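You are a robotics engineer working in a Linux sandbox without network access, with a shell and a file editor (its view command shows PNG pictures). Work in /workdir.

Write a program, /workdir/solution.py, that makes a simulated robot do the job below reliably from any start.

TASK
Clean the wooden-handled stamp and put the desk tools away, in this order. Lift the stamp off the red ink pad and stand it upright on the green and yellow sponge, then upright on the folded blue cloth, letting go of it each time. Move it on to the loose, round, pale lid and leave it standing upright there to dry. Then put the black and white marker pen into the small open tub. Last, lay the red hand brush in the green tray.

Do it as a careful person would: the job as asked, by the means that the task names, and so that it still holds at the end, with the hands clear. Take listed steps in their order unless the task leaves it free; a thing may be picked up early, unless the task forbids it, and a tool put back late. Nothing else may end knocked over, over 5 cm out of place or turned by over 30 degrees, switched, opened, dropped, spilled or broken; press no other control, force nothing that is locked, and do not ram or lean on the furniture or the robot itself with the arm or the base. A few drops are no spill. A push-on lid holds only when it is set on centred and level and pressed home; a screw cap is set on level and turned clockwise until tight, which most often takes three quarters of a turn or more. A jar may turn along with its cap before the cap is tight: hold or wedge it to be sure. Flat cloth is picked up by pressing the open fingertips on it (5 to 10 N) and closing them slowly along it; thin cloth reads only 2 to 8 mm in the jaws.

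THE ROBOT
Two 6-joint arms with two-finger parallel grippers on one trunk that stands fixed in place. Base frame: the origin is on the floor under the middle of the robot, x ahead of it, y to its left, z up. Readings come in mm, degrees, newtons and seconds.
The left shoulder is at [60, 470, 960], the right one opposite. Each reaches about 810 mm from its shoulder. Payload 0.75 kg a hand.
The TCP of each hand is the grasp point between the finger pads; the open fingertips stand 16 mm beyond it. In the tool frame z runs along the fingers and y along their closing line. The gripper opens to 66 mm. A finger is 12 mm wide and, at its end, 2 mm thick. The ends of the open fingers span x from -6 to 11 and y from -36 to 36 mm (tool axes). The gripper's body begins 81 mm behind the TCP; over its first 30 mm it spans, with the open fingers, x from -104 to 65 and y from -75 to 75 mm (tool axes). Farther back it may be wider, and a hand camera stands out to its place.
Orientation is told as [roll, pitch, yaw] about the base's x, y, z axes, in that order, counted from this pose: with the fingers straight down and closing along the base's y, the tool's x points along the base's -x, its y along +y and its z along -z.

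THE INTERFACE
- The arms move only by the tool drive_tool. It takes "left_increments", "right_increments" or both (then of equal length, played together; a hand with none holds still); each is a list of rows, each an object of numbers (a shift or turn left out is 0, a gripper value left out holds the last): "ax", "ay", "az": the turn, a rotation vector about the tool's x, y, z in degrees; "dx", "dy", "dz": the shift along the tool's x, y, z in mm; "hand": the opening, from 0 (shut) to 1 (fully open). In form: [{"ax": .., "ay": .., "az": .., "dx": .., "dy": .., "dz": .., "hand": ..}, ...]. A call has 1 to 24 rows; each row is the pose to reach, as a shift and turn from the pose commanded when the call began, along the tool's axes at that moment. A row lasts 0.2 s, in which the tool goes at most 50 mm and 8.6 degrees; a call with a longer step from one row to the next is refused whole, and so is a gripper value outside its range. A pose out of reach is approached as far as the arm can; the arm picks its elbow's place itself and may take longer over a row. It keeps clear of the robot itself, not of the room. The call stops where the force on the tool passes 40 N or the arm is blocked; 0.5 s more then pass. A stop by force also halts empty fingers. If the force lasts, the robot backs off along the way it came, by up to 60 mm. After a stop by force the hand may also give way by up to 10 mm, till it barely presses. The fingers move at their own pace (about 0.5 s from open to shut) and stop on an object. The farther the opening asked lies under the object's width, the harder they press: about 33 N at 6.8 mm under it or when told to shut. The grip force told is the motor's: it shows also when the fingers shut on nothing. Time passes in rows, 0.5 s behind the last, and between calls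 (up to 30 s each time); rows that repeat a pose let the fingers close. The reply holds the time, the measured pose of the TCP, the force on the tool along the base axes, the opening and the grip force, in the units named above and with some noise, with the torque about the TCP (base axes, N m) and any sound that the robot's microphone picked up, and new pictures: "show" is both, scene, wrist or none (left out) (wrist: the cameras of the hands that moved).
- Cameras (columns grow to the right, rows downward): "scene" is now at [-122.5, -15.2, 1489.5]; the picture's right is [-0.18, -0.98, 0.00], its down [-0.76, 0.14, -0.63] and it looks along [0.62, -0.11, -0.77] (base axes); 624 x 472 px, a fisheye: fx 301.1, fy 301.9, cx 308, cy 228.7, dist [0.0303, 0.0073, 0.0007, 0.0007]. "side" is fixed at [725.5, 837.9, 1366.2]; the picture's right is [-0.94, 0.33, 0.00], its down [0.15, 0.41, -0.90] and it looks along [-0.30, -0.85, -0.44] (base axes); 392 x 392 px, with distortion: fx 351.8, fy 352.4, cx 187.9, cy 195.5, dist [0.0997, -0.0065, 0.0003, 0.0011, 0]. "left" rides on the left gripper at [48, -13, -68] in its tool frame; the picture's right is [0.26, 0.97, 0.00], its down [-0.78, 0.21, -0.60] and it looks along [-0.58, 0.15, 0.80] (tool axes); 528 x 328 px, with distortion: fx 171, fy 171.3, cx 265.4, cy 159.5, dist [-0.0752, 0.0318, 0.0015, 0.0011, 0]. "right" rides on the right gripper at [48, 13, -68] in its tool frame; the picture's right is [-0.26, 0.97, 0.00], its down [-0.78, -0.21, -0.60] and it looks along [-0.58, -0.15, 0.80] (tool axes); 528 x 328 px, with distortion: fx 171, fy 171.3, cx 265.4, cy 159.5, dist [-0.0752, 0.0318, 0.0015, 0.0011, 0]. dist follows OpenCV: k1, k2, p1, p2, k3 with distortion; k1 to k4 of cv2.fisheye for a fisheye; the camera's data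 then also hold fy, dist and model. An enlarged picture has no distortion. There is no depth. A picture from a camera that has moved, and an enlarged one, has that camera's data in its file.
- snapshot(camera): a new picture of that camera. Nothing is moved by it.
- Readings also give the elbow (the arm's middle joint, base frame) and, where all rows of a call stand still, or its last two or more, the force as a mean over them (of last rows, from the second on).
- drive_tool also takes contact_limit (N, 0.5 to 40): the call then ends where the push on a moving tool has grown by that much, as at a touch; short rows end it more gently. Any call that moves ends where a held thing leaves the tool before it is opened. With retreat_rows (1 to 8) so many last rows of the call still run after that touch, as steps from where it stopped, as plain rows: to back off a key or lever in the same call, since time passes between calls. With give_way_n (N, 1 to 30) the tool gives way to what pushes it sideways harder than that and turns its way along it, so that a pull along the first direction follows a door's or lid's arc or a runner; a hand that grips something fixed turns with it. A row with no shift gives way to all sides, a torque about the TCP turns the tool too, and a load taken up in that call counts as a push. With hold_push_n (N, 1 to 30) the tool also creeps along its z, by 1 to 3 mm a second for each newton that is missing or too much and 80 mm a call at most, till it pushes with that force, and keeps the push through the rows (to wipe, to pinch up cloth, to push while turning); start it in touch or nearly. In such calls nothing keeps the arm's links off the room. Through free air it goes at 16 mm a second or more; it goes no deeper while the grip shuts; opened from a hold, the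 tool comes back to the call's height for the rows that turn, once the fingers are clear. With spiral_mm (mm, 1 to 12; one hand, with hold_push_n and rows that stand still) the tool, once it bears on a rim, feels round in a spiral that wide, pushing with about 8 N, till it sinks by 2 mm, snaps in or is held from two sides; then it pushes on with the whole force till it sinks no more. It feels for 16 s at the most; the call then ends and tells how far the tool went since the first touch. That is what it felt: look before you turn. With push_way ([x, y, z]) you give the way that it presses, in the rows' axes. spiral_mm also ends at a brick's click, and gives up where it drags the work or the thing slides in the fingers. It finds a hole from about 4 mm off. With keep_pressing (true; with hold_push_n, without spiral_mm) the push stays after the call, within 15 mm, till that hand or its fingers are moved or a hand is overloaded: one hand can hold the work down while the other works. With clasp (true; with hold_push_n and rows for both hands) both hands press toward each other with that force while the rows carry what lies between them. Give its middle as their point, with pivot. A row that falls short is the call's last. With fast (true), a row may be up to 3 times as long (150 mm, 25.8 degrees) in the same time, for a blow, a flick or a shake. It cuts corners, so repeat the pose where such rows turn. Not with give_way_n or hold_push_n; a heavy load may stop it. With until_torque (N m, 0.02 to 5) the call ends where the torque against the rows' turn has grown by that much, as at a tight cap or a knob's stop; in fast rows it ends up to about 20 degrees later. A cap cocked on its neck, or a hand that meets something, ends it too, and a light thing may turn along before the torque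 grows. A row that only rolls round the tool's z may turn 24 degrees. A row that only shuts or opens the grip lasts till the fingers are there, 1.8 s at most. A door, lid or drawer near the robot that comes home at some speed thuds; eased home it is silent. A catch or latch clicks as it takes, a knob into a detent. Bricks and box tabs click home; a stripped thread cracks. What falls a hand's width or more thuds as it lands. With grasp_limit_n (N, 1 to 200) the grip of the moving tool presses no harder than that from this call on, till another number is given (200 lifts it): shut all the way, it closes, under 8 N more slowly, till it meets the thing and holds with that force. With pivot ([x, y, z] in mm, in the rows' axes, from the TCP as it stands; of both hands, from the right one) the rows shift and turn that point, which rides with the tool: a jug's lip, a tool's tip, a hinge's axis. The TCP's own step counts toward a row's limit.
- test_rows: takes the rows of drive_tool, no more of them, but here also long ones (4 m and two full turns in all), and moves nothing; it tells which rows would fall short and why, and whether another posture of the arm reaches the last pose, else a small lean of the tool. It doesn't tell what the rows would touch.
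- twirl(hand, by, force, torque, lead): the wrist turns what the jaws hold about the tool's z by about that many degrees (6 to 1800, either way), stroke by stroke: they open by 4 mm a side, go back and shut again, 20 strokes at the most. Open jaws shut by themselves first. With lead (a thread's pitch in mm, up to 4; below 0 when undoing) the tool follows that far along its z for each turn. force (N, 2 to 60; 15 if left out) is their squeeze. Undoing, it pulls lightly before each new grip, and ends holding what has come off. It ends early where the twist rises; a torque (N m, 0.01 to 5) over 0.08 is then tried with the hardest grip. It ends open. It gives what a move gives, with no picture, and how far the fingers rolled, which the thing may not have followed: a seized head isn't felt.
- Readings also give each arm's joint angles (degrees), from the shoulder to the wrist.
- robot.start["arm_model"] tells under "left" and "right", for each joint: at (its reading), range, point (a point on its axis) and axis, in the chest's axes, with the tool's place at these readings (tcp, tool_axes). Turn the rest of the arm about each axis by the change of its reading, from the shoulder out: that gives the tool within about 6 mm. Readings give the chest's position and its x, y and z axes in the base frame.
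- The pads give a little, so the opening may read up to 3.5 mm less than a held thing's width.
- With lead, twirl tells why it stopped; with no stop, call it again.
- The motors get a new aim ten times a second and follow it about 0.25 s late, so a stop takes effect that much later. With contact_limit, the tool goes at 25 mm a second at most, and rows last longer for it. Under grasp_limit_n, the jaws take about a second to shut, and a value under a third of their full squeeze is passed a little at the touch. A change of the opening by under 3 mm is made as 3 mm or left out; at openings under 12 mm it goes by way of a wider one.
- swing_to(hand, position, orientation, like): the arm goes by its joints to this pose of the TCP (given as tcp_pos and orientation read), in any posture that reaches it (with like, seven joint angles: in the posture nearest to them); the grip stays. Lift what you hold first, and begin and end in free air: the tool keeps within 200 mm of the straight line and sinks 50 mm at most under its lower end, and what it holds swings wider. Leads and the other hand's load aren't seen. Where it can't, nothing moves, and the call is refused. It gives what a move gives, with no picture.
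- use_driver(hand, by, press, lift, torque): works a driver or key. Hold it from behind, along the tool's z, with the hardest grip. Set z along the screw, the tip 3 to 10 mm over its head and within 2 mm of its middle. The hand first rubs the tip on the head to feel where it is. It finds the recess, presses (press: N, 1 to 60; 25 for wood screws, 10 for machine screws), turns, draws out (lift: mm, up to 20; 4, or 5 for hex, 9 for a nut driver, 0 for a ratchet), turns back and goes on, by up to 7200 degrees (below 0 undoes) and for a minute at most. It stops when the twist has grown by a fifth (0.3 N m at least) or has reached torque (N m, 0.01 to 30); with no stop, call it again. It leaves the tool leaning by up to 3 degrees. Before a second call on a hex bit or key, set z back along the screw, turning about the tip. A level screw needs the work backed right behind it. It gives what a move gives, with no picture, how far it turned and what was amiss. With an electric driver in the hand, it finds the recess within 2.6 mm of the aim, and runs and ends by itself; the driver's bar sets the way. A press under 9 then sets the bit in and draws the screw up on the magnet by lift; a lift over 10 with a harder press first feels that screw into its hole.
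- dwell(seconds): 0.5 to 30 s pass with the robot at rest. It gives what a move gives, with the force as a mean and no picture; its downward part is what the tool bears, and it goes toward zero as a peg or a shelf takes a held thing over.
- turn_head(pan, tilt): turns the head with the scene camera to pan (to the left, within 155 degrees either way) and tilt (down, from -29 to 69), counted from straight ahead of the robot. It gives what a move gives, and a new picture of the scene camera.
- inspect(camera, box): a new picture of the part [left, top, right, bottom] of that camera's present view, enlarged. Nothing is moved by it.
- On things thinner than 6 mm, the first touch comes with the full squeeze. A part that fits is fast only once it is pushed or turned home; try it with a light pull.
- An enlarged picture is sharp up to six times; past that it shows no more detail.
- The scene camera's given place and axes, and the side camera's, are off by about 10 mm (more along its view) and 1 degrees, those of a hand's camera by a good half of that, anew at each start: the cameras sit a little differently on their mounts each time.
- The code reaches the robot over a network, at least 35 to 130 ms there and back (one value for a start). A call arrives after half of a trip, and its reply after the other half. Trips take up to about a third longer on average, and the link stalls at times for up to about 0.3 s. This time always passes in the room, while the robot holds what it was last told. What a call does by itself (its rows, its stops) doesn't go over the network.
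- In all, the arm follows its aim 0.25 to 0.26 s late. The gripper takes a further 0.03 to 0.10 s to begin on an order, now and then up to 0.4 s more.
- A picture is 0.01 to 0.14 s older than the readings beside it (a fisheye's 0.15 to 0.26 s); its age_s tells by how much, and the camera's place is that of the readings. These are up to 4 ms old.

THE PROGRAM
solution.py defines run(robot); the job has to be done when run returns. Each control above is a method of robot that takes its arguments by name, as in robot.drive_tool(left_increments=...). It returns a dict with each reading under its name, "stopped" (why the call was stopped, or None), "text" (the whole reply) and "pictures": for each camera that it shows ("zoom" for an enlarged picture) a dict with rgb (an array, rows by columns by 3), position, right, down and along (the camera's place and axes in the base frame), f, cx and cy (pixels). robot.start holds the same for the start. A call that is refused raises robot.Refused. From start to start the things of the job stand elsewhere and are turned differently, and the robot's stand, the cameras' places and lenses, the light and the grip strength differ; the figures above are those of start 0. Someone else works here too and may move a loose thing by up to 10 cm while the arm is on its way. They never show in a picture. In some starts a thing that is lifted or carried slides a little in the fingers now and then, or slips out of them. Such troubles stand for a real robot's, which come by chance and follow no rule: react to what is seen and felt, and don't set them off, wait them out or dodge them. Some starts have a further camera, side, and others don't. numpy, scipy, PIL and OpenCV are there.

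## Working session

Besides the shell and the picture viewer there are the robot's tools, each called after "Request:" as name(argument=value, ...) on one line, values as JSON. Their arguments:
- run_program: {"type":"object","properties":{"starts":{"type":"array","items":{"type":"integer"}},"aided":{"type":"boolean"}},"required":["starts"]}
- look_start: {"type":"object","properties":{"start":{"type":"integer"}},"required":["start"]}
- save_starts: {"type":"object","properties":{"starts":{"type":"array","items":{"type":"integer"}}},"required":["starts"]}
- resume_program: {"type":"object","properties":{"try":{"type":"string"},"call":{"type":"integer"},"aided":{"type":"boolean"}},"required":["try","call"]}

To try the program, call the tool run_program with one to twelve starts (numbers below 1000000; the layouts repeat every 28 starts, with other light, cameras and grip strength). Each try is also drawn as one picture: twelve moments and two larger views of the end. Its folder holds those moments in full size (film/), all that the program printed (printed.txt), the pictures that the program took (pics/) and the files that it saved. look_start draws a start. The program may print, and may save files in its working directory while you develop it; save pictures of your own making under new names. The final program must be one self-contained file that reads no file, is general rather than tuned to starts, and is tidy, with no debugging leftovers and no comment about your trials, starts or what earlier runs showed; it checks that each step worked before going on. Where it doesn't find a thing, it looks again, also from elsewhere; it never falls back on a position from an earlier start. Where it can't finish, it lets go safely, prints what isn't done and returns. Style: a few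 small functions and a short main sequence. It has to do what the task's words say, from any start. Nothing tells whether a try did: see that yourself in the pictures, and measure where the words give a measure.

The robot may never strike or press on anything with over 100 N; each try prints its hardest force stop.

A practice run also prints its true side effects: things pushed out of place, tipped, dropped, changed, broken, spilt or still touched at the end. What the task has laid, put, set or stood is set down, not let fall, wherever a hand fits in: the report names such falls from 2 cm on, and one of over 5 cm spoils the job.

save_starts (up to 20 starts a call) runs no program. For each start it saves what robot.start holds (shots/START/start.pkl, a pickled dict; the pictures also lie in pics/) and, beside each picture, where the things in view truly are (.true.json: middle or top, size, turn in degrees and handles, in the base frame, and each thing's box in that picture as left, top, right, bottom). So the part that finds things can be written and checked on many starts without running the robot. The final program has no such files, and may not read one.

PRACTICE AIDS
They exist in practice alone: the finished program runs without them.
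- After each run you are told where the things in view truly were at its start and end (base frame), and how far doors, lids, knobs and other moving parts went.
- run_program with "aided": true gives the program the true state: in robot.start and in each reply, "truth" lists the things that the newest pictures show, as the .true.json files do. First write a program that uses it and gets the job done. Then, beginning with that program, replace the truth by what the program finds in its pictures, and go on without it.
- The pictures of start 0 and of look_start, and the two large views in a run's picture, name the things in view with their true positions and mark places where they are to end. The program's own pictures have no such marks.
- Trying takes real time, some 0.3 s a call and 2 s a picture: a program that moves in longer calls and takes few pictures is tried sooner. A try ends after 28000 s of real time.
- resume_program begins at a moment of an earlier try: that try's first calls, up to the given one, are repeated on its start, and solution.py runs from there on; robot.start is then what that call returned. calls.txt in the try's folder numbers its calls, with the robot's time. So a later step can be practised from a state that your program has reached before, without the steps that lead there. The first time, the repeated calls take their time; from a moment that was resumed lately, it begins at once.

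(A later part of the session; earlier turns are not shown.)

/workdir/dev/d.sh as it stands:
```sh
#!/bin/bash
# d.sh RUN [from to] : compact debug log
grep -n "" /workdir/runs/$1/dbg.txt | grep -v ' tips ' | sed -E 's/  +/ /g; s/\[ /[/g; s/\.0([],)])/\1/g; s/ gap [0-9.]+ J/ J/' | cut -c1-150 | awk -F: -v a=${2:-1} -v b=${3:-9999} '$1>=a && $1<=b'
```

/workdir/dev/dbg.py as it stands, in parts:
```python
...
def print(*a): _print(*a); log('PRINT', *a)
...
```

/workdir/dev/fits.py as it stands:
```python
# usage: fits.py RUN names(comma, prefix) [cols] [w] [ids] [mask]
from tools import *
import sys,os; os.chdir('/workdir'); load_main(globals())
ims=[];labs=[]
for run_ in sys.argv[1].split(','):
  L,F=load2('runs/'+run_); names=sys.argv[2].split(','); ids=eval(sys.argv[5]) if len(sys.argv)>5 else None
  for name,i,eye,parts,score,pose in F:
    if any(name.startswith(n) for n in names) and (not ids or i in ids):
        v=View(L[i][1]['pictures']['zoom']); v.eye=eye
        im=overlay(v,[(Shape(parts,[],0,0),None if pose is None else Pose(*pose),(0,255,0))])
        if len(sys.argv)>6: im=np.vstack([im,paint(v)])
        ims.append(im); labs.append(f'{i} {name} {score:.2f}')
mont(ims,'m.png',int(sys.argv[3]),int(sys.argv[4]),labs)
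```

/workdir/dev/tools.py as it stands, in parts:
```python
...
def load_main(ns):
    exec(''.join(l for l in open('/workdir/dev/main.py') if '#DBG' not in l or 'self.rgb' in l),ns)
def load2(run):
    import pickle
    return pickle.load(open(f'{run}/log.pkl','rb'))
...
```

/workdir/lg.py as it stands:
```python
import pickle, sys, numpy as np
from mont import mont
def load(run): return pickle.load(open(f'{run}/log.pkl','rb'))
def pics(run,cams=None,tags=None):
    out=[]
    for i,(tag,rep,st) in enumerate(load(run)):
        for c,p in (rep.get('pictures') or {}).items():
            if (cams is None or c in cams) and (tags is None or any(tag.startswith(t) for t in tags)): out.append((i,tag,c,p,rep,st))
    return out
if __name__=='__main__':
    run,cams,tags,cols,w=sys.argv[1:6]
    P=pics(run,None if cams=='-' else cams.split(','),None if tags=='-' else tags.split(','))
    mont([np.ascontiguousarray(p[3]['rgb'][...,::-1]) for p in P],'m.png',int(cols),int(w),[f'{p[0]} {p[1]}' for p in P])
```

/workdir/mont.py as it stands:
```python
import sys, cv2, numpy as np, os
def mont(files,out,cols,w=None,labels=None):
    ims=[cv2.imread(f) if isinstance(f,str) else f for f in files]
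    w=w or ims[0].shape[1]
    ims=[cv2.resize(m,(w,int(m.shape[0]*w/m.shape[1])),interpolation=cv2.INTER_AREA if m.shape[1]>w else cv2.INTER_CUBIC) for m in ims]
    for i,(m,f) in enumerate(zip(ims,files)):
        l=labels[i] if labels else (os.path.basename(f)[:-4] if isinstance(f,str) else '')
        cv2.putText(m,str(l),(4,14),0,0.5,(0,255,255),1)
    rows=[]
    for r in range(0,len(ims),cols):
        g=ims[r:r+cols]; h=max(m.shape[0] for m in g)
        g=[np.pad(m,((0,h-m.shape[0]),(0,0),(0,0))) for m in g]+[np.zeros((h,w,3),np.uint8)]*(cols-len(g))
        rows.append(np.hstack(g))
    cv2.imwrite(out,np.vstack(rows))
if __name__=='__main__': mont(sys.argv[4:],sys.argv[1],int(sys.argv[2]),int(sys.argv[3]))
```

```bash
cd /workdir && n=$(grep -n '== brush' runs/013_start0/dbg.txt | head -1 | cut -d: -f1); dev/d.sh 013_start0 $n $((n+60)); for s in 0 8 3 7 10 12; do echo; echo $s $(grep -h ' dz ' runs/013_start$s/dbg.txt | tr -d '\n'); done
```

```text
214:== brush tray right
215: m#147 park<transfer l t=186 [302 541 1166] e [-4.2 5.1 5.6] [-2 -2 0] F [11 2 8] J [-19 -18 88 3 109 -3]
216: options [(64, 'r', 0), (60, 'r', 1)]
217: m#149 go<approach r t=193 [425 -314 1068] e [-5.8 1.6 -11.9] [-2 1 0] F [-14 -7 -6] J [24 9 77 -1 96 -56]
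218: m#150 go<approach r t=194 [432 -312 1069] e [1.4 3.1 -3.8] [0 0 0] F [-7 -3 -3] J [23 9 77 0 94 -57]
220: fit#151 hand:brush 0.99 ([458, -278, 861], 79) [24.9 22.7 0.5] ([459, -280, 899], -99, 0)
221: m#152 go<approach r t=196 [453 -294 994] e [3.5 -0.2 10.5] [1 -1 0] F [2 1 6] J [24 14 85 0 80 -55]
222: m#153 go<approach r t=197 [450 -294 982] e [0.6 0.6 -1.1] [0 0 0] F [-1 -1 4] J [24 15 86 0 80 -55]
224: fit#154 hand:brush 0.95 ([461, -274, 854], 79) [7.3 0.3 -7.1] ([459, -280, 899], -99, 0)
225: grip 66 gap 66.1
226: m#156 go<pick r t=199 [452 -292 952] e [-1.2 1. -0.8] [0 0 0] F [1 1 6] J [24 16 89 0 75 -55]
227: m#157 go<pick r t=200 [453 -292 934] e [-0.6 0.7 0.8] [0 0 0] F [1 2 6] J [24 17 91 0 72 -54]
228: m#158 go<pick r t=201 [455 -291 921] e [1.1 1.3 -0.3] [0 0 0] F [2 2 6] J [24 19 92 0 70 -54]
229: grip 0 gap 35.7
230: truth grasped brush ([457, -280, 899], -99, 0)
231: m#160 rise<pick r t=204 [456 -294 1002] e [1.2 -1.5 -22.5] [-1 3 0] F [2 0 -10] J [24 17 78 0 88 -54]
232: m#161 rise<pick r t=204 [456 -294 1026] e [-0.2 -0.4 0.7] [0 0 0] F [2 0 -11] J [24 17 74 0 92 -54]
233: truth lifted brush ([458, -282, 1005], -100, 3)
234: m#162 go<line_up r t=206 [590 -253 1047] e [-2.3 -1. 21.8] [5 -12 0] F [-24 -9 -11] J [22 34 45 0 83 -64]
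235: m#163 go<line_up r t=207 [595 -251 997] e [2. 0.7 4.2] [3 -7 0] F [-12 -6 -4] J [22 38 46 0 82 -64]
236: fit#164 tray 0.70 ([619, -266, 860], 86) ([639, -253, 880], -94, 0)
237: fit#164 held:brush 0.74 ([579, -251, 942], 83) [-4.9 3. 0.2] [-3. 3. -3.] ([600, -236, 979], -92, 13)
238: truth hover brush ([600, -236, 979], -92, 13)
239: m#165 go<put r t=210 [596 -254 944] e [-1.5 0.5 0.1] [1 -2 0] F [2 2 4] J [22 42 48 0 81 -64]
240: m#166 put<transfer r t=213 [596 -254 924] e [0. 0. 0.] [0 0 0] F [4 3 6] J [22 42 52 0 77 -64]
241: m#167 put<transfer r t=216 [597 -254 923] e [0. 0. 0.] [0 0 0] F [4 1 6] J [22 42 52 0 76 -64]
242: truth down brush ([602, -240, 903], -93, 9)
243: dz 1.7
244: grip 66 gap 65.5
245: m#169 let_go<put r t=219 [589 -258 983] e [1. -0.6 -29.5] [0 -1 0] F [1 -1 -7] J [22 39 47 0 84 -64]
246: grip 66 gap 65.5
247: m#171 rise<let_go r t=221 [554 -272 1071] e [0.1 -0.3 1. ] [0 -1 0] F [8 2 -5] J [22 30 46 0 93 -64]
248: truth left brush ([579, -238, 898], -94, 41)
249: truth left tray ([636, -253, 880], -94, 0)
250: fit#172 tray 0.92 ([615, -267, 860], 86) ([636, -253, 880], -94, 0)
251: fit#173 brush 0.80 ([534, -255, 864], 92) ([579, -238, 898], -94, 41)
252: offset [5.9 82.3]
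253: options [(1442, 'l', 0), (1449, 'l', 1), (62, 'r', 0), (59, 'r', 1)]
254:== brush tray right
255: options [(62, 'r', 0), (59, 'r', 1)]
256: m#174 go<approach r t=223 [534 -270 1081] e [0.4 -0.5 4.2] [3 -8 0] F [17 6 4] J [23 29 45 0 98 -69]
258: fit#175 hand:brush 0.86 ([573, -220, 838], 88) [39.7 35. -26.4] ([579, -238, 898], -94, 41)
259: m#176 go<approach r t=225 [564 -239 980] e [-1.9 -0.1 19.8] [2 -5 0] F [-22 -10 -5] J [25 40 46 0 89 -64]
260: m#177 go<approach r t=226 [567 -237 962] e [0.5 1.2 2.2] [2 -4 0] F [-12 -6 -1] J [25 41 46 0 89 -64]
262: fit#178 hand:brush 0.93 ([566, -216, 840], 88) [-0.5 2.4 2.6] ([579, -238, 898], -94, 41)
263: grip 66 gap 65.5
264: m#180 go<pick r t=228 [568 -236 940] e [1. -0.8 0.2] [1 -3 0] F [-7 -3 1] J [25 43 46 0 87 -64]
265: m#181 go<pick r t=229 [566 -235 922] e [-0.9 -0. 1.9] [1 -1 0] F [2 0 5] J [25 45 47 0 87 -64]
266: m#182 go<pick r t=230 [566 -235 906] e [-1. 0.2 -2.1] [0 0 0] F [-25 -11 -2] J [25 47 46 0 87 -64]
267: grip 0 gap 36.8
268: truth grasped brush ([572, -238, 902], -91, 25)
269: m#184 rise<pick r t=233 [533 -250 990] e [2.4 0.4 -35. ] [-1 2 0] F [4 2 -9] J [25 38 46 0 98 -64]
270: m#185 rise<pick r t=234 [520 -257 1027] e [0.3 -0.4 1.7] [0 0 0] F [6 2 -9] J [25 35 45 0 103 -64]
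271: truth lifted brush ([524, -260, 1016], -91, 16)
272: m#186 go<line_up r t=236 [595 -239 1033] e [-1.6 0.7 7.9] [5 -10 0] F [14 7 2] J [23 35 46 0 80 -63]
273: m#187 go<line_up r t=237 [596 -240 1009] e [-0.1 -0.6 19.2] [4 -8 0] F [-20 -9 -9] J [23 36 47 0 79 -62]
274: m#188 go<line_up r t=238 [596 -241 993] e [0. -0.9 3.1] [3 -7 0] F [-2 0 1] J [23 38 47 0 80 -62]

0 dz -0.5 dz 3.9 dz 2.8 dz 2.7 dz 1.7 dz -9.3

8 dz -2.7 dz 10.5 dz 0.2 dz 0.0 dz -2.5

3 dz -2.4 dz 2.6 dz 0.5 dz 0.3 dz 3.0

7 dz -1.6 dz 2.8 dz 2.5 dz -1.0 dz 2.4

10 dz -2.3 dz -1.9 dz -1.4 dz -0.2 dz 1.6

12 dz -1.7 dz -1.2 dz -0.5 dz 0.9 dz -0.3
```

View /workdir/runs/013_start0/film.png

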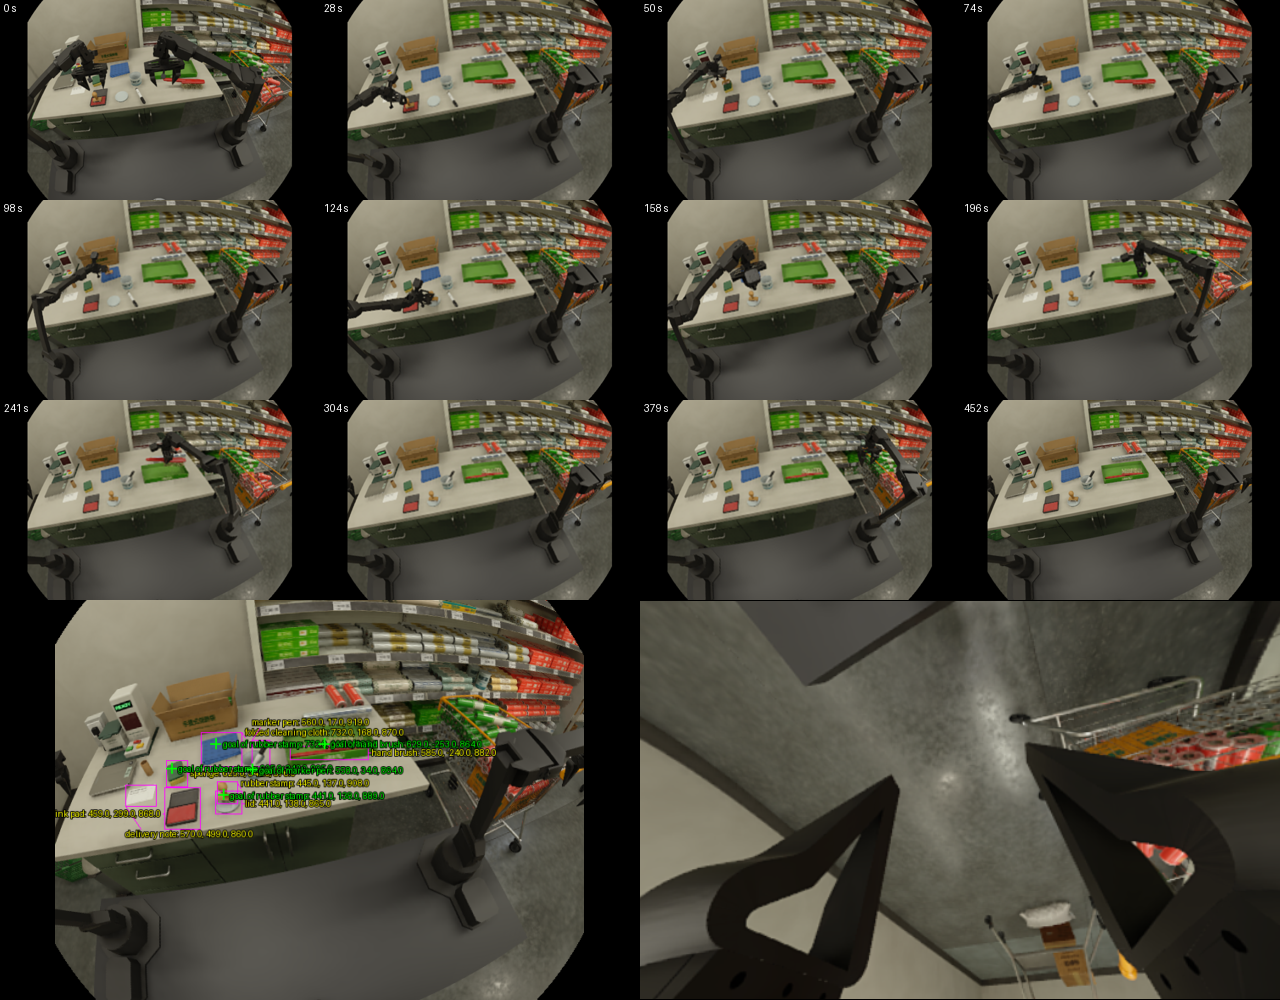

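```bash
cd /workdir && dev/d.sh 013_start0 275 330 | grep 'fit#\|PRINT\|==\|STOP\|dz\|truth' | head -24; python3 - <<'E'
import sys; sys.path.insert(0,'dev')
from tools import *
load_main(globals())
L,F=load2('runs/013_start0')
ids=[(f[1],f[0],round(f[4],2)) for f in F if f[0]=='brush']; print(ids[:12])
E
```

```text
275: fit#189 tray 0.74 ([610, -266, 860], 88) ([630, -253, 880], -91, 0)
276: fit#189 held:brush 0.65 ([580, -258, 941], 83) [2.5 -2. -0.2] [-3. 4. -3.] ([603, -243, 983], -93, 32)
283: fit#196 tray 0.70 ([609, -266, 860], 88) ([630, -253, 880], -91, 0)
284: fit#196 held:brush 0.67 ([578, -259, 938], 84) [6.8 -2.6 0.2] [-1. 1. -2.] ([597, -240, 981], -90, 30)
290: fit#202 tray 0.65 ([610, -266, 860], 88) ([630, -253, 880], -91, 0)
291: fit#202 held:brush 0.63 ([566, -253, 937], 83) [-4.7 1.5 -0.1] [0. 1. -0.] ([590, -236, 981], -90, 29)
297: fit#208 tray 0.68 ([609, -266, 860], 88) ([630, -253, 880], -91, 0)
298: fit#208 held:brush 0.64 ([574, -256, 935], 83) [-1.4 0.1 -0.1] [0. 0. 1.] ([599, -240, 979], -90, 30)
299: truth hover brush ([599, -240, 979], -90, 30)
304: truth down brush ([594, -240, 901], -91, 24)
305: dz -9.3
310: truth left brush ([585, -240, 882], -99, 90)
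311: truth left tray ([629, -253, 880], -92, 0)
312: fit#217 tray 0.93 ([608, -267, 860], 88) ([629, -253, 880], -92, 0)
313: fit#218 brush -0.06 ([507, -243, 864], 86) ([585, -240, 882], -99, 90)
315: fit#222 brush 0.02 ([535, -163, 864], 84) ([585, -240, 882], -99, 90)
319: fit#225 brush -0.14 ([429, 357, 864], 71) ([585, -240, 882], -99, 90)
323: fit#229 brush 0.08 ([493, -328, 864], -108) ([585, -240, 882], -99, 90)
327: fit#233 brush 0.23 ([419, -874, 864], 179) ([585, -240, 882], -99, 90)
328:PRINT brush to tray: the brush is nowhere to be seen
329: fit#235 tray 0.95 ([608, -267, 860], 88) ([629, -253, 880], -92, 0)
330: fit#237 brush 0.02 ([534, -163, 864], 84) ([585, -240, 882], -99, 90)
[(8, 'brush', np.float64(0.85)), (146, 'brush', np.float64(0.84)), (173, 'brush', np.float64(0.8)), (218, 'brush', np.float64(-0.06)), (222, 'brush', np.float64(0.02)), (225, 'brush', np.float64(-0.14)), (229, 'brush', np.float64(0.08)), (233, 'brush', np.float64(0.23)), (237, 'brush', np.float64(0.02)), (240, 'brush', np.float64(-0.14)), (244, 'brush', np.float64(0.06)), (248, 'brush', np.float64(0.22))]
```

```bash
cd /workdir && python3 dev/fits.py 013_start0 brush 3 420 "[173,218,229]" mask
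```

```text
(no output)
```

View /workdir/m.png

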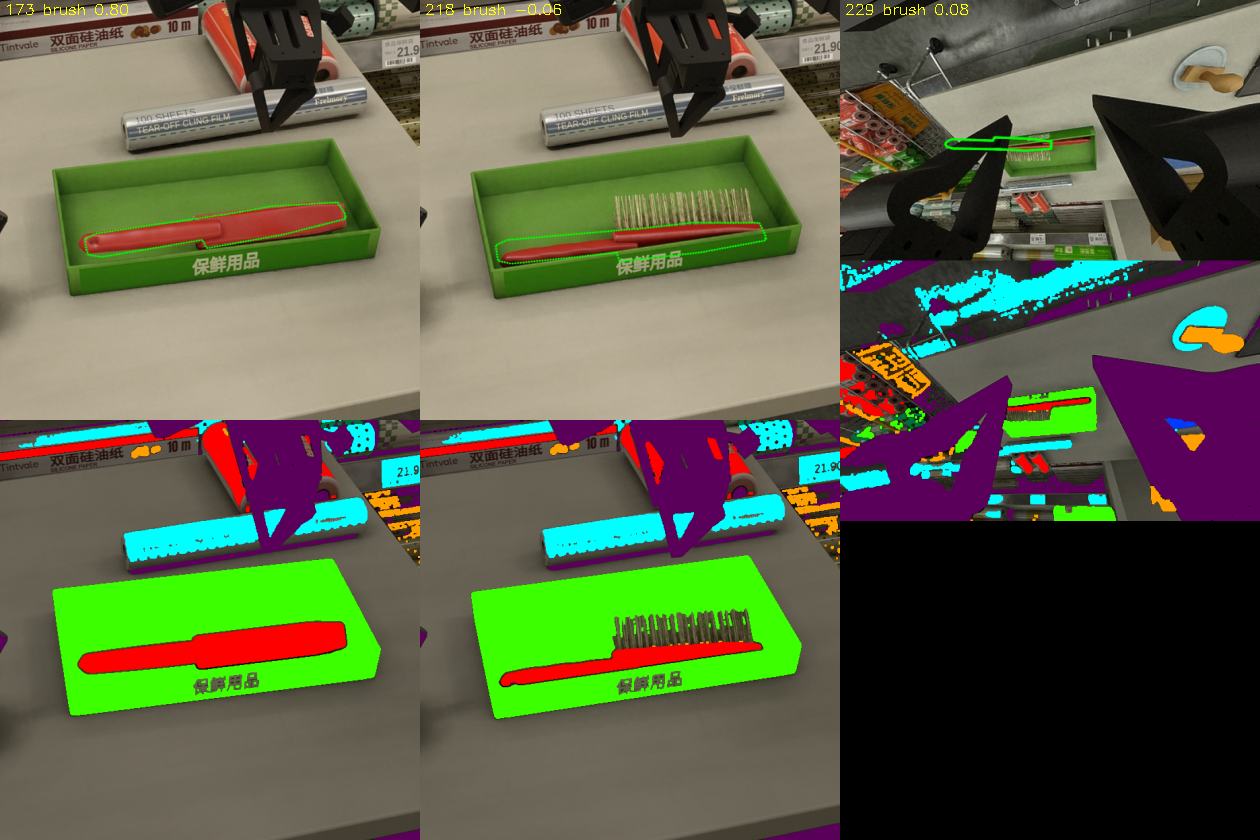

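```bash
cd /workdir && for s in 7 8; do n=$(grep -n '== pen' runs/013_start$s/dbg.txt | head -1 | cut -d: -f1); dev/d.sh 013_start$s $n $((n+42)) | cut -c1-135; echo; done
```

```text
163:== pen tub right
164: options [(9, 'r', 0), (11, 'r', 1)]
165: m#115 go<approach r t=157 [310 -274 1075] e [1.4 -2.2 -4.7] [-2 1 0] F [-6 -6 -3] J [39 -7 95 -1 94 44]
166: m#116 go<approach r t=158 [310 -270 1005] e [1.3 2.4 0.6] [0 0 0] F [0 0 6] J [39 -7 108 0 78 43]
168: fit#117 hand:pen 0.76 ([303, -244, 856], 173) [-24.4 29.4 -3.8] ([315, -267, 869], 177, 0)
169: m#118 go<approach r t=160 [344 -250 924] e [-1.5 0.2 -3. ] [0 0 0] F [-3 -1 4] J [38 6 110 0 65 44]
171: fit#119 hand:pen 0.42 ([302, -259, 841], 173) [-0.8 -14.7 -15. ] ([315, -267, 869], 177, 0)
172: grip 38 gap 38.1
173: m#121 go<pick r t=163 [344 -265 890] e [-0.8 0.2 1.3] [0 0 0] F [1 2 6] J [36 7 115 0 58 43]
174: m#122 go<pick r t=164 [345 -264 879] e [0.7 0.8 0.8] [0 0 0] F [0 2 11] J [36 8 116 0 56 43]
175: m#123 pick<transfer r t=167 [345 -264 879] e [0. 0. 0.] [0 0 0] F [2 2 10] J [36 8 116 0 56 43]
176: grip 0 gap 15.6
177: truth grasped pen ([315, -267, 869], 178, 0)
178: STOP stopped in row 6 (right hand): the held thing left the tool; the commanded pose is now the measured one
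179: m#125 rise<pick r t=170 [346 -267 1007] e [0. -2.9 -17.7] [-1 2 0] F [-1 0 -2] J [36 0 100 0 82 43]
180: m#126 rise<pick r t=171 [344 -268 1018] e [-1.1 -0.7 -7.4] [0 1 0] F [-2 -2 -8] J [35 0 98 0 85 43]
181: truth lifted pen ([329, -286, 870], -180, 54)
182:PRINT pen to tub: the pen is not in the hand
183: grip 32.0 gap 32.0
184: m#128 let_go<retreat r t=174 [345 -268 1111] e [-1.4 -1.7 3.3] [0 0 0] F [-6 -5 -9] J [35 0 80 0 102 43]
185: grip 66 gap 66.0
186: m#130 park<retreat r t=179 [14 -728 1152] e [-1.5 -6.5 -8.4] [2 -1 0] F [-1 -11 5] J [-101 -15 88 1 109 -1]
187: fit#131 tub 1.00 ([515, -287, 860], -7) ([501, -279, 894], -10, 0)
188: fit#132 pen in tub 0.00 ([507, -295, 860], 132) None
189: fit#134 pen 0.71 ([338, -292, 860], 179) ([329, -286, 870], -180, 54)
190: offset [175.7 25.6]
191: options [(988, 'l', 0), (927, 'l', 1), (9, 'r', 0), (11, 'r', 1)]
192:== pen tub right
193: options [(9, 'r', 0), (11, 'r', 1)]
194: m#137 go<approach r t=190 [323 -290 1078] e [4.2 1.2 -2. ] [-1 1 0] F [-1 -3 4] J [35 -7 94 -1 94 36]
195: m#138 go<approach r t=191 [319 -290 1005] e [0.4 2.1 0.2] [0 0 0] F [2 2 7] J [35 -7 108 0 79 36]
197: fit#139 hand:pen 0.72 ([324, -261, 850], 177) [-13.8 30.9 -10.1] ([329, -286, 870], -180, 54)
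198: m#140 go<approach r t=193 [363 -265 917] e [-4.3 -1.5 -3.6] [0 0 0] F [-10 -5 1] J [34 7 109 0 64 37]
200: fit#141 hand:pen 0.70 ([308, -278, 839], 174) [-16.6 -16.7 -10.6] ([329, -286, 870], -180, 54)
201: grip 38 gap 38.1
202: m#143 go<pick r t=196 [353 -281 882] e [2.2 1.2 -2.8] [0 0 0] F [6 6 2] J [33 8 116 0 56 38]
203: m#144 go<pick r t=197 [352 -283 882] e [1.1 -0.6 -3.2] [0 0 0] F [10 5 -5] J [33 8 116 0 56 39]
204: m#145 go<pick r t=198 [350 -284 882] e [-0.5 -1.1 -3.2] [0 1 0] F [11 6 -6] J [33 8 116 0 57 38]
205: m#146 go<pick r t=199 [350 -283 885] e [-0.9 -0.4 -0.3] [0 0 0] F [14 7 -4] J [33 7 117 0 57 39]

152:== pen tub right
153: m#101 park<transfer l t=131 [301 538 1165] e [-5.5 1.6 4.8] [-2 -2 0] F [-8 -4 -12] J [-17 -18 88 2 109 -2]
154: options [(43, 'r', 0), (25, 'r', 1)]
155: m#103 go<approach r t=140 [386 -162 1067] e [-1.5 1.4 -13.1] [-2 1 -1] F [-16 -16 -10] J [44 20 62 -1 100 -48]
156: m#104 go<approach r t=141 [389 -159 998] e [1.4 4.5 -6.9] [-1 1 1] F [13 12 6] J [43 20 75 0 86 -50]
158: fit#105 hand:pen 0.87 ([386, -120, 850], 90) [0.9 -1.1 -9.9] ([381, -114, 869], 92, 0)
159: m#106 go<approach r t=143 [386 -82 928] e [0.5 -5.2 7.7] [0 0 0] F [-12 -16 -2] J [50 32 68 0 79 -41]
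160: m#107 go<approach r t=144 [386 -77 921] e [0.3 0.1 0. ] [0 0 0] F [-13 -18 -2] J [50 34 67 0 79 -40]
162: fit#108 hand:pen -0.97 ([371, -135, 855], 82) [-15. -15. 5.] ([454, -180, 869], 89, 0)
163:PRINT pen to tub: the pen is not where it was
164: m#109 rise<park r t=146 [358 -107 1051] e [2.1 6.5 -18.8] [-1 1 0] F [-1 -3 -10] J [51 24 57 0 100 -40]
165: m#110 rise<park r t=147 [352 -114 1069] e [0.1 0.2 -0.7] [0 0 0] F [-1 -2 -10] J [51 23 57 0 102 -40]
166: m#112 park<retreat r t=155 [6 -732 1142] e [-9.9 -11.3 -18.2] [4 -2 0] F [-2 -13 9] J [-103 -13 88 1 109 -2]
167: fit#113 tub 0.88 ([432, 16, 860], -3) ([428, 21, 894], 112, 0)
168: fit#114 pen in tub 0.00 ([424, 8, 860], 156) None
169: fit#116 pen 0.89 ([459, -184, 860], 91) ([454, -180, 869], 89, 0)
170: offset [37.2 199.2]
171: options [(585, 'l', 0), (384, 'l', 1), (71, 'r', 0), (13, 'r', 1)]
172:== pen tub right
173: options [(71, 'r', 0), (13, 'r', 1)]
174: m#119 go<approach r t=167 [465 -233 1066] e [6.3 -2.8 -13.7] [-2 1 -1] F [-22 -14 -12] J [31 25 53 -1 104 -59]
175: m#120 go<approach r t=169 [461 -228 991] e [1.8 1.8 -13.2] [-1 1 0] F [20 12 5] J [31 24 70 0 88 -60]
177: fit#121 hand:pen 0.83 ([457, -185, 849], 87) [-1.5 -1. -10.7] ([454, -180, 869], 89, 0)
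178: m#122 go<approach r t=170 [457 -142 934] e [-2.1 0.6 14.7] [1 -1 0] F [-15 -13 -2] J [40 33 65 0 80 -48]
179: m#123 go<approach r t=172 [458 -140 923] e [-0.5 2.7 3.6] [1 -1 0] F [-5 -3 3] J [40 34 65 0 80 -48]
181: fit#124 hand:pen 0.97 ([455, -177, 849], 88) [-1.9 8.7 -0. ] ([454, -180, 869], 89, 0)
182: grip 38 gap 38.0
183: m#126 go<pick r t=174 [459 -135 898] e [2.8 -0.5 2.9] [0 0 0] F [5 4 7] J [40 37 66 0 77 -47]
184: m#127 go<pick r t=175 [456 -134 893] e [0.1 0.9 -2. ] [0 0 0] F [6 4 6] J [40 37 67 0 76 -47]
185: m#128 go<pick r t=176 [455 -135 885] e [-1.7 -0.5 0. ] [0 0 0] F [7 5 6] J [40 37 68 0 75 -47]
186: m#129 pick<transfer r t=179 [455 -135 876] e [0. 0. 0.] [0 0 0] F [2 0 14] J [40 37 69 0 73 -48]
187: m#130 pick<transfer r t=182 [455 -135 876] e [0. 0. 0.] [0 0 0] F [-5 -5 9] J [40 37 69 0 73 -48]
188: grip 0 gap 19.2
189: truth grasped pen ([454, -180, 869], 90, 0)
190: m#132 rise<pick r t=185 [433 -154 999] e [1.5 1. -26.3] [-2 2 0] F [-3 -2 -10] J [40 29 60 0 94 -48]
191: m#133 rise<pick r t=186 [424 -162 1025] e [-0.7 -0.4 0.1] [0 0 0] F [-1 -1 -10] J [40 26 60 0 97 -48]
192: truth lifted pen ([422, -206, 1019], 91, 3)
193: m#134 rise<line_up r t=187 [395 -187 1096] e [-0.3 -0.8 -0.6] [0 0 0] F [-2 -1 -10] J [40 19 57 0 106 -48]
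194: m#135 go<line_up r t=190 [430 48 1118] e [-4. -4.3 22. ] [1 -1 0] F [-7 -9 -1] J [46 24 66 46 41 -55]
```

```bash
cd /workdir && grep ' tips ' runs/013_start7/dbg.txt | sed -E 's/  +/ /g' | cut -c1-100; dev/d.sh 013_start7 205 216; python3 dev/fits.py 013_start7 hand:pen,tips 4 400 "[119,141]" mask
```

```text
 fit#1 tips 0.29 ([300, 472, 1153], -178) [-1.1 -2.6 -5.4] 
 fit#2 tips 0.48 ([274, -388, 1193], 180) [-9.4 1.7 7. ] 
 fit#13 tips 0.51 ([241, 111, 1011], 116) [-3.6 -4.4 4.5] 
 fit#15 tips 0.36 ([260, 66, 973], 116) [-3.9 -4.6 4.3] 
 fit#44 tips 0.50 ([509, 146, 1053], 144) [-3.6 -3.9 4.4] 
 fit#46 tips 0.43 ([536, 114, 984], 142) [-4. -4. 2.5] 
 fit#80 tips 0.50 ([389, -183, 1016], -139) [-8.9 1.4 6.8] 
 fit#83 tips 0.50 ([437, -130, 993], -138) [-9. 1.4 6.4] 
 fit#117 tips 0.50 ([300, -271, 1012], 175) [-9.1 1.8 6.8] 
 fit#119 tips 0.49 ([335, -250, 930], 173) [-9.1 1.5 6.2] 
 fit#139 tips 0.51 ([310, -291, 1012], 179) [-9.4 1.6 6.8] 
 fit#141 tips 0.49 ([354, -266, 923], 177) [-8.9 1.6 6.1] 
 fit#179 tips 0.49 ([284, -545, 1086], 81) [-8.6 2.4 5.9] 
 fit#181 tips 0.48 ([298, -539, 977], 81) [-8.7 2.7 5.3] 
205: m#146 go<pick r t=199 [350 -283 885] e [-0.9 -0.4 -0.3] [0 0 0] F [14 7 -4] J [33 7 117 0 57 39]
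206: m#147 go<pick r t=200 [351 -282 882] e [0.4 0.8 7.3] [0 -1 0] F [6 4 2] J [33 7 117 0 55 39]
207: m#148 pick<transfer r t=203 [352 -280 879] e [0. 0. 0.] [0 0 0] F [0 0 7] J [33 7 118 0 53 38]
208: m#149 pick<transfer r t=206 [352 -280 879] e [0. 0. 0.] [0 0 0] F [-1 -2 11] J [33 7 118 0 53 38]
209: grip 0 gap 15.6
210: truth grasped pen ([329, -285, 870], -179, 56)
211: m#151 rise<pick r t=209 [352 -281 1008] e [-0.1 -0.9 -16.6] [-1 2 0] F [2 0 -9] J [33 -1 101 0 80 39]
212: m#152 rise<pick r t=210 [352 -280 1025] e [-0.3 1.3 0. ] [0 0 0] F [2 0 -9] J [33 -1 98 0 84 39]
213: truth lifted pen ([330, -285, 1017], 178, 54)
214: m#153 rise<line_up r t=211 [351 -282 1098] e [-0.3 -1.9 0.7] [0 0 0] F [0 1 -8] J [33 -2 85 0 97 38]
215: m#154 go<line_up r t=215 [498 -249 1116] e [-5.5 -0.9 19.3] [1 -2 1] F [0 0 7] J [14 -4 106 64 36 -77]
216: m#155 go<line_up r t=216 [506 -250 1078] e [2. -1.8 1.3] [0 0 0] F [-2 -1 3] J [14 -1 109 70 34 -84]
```

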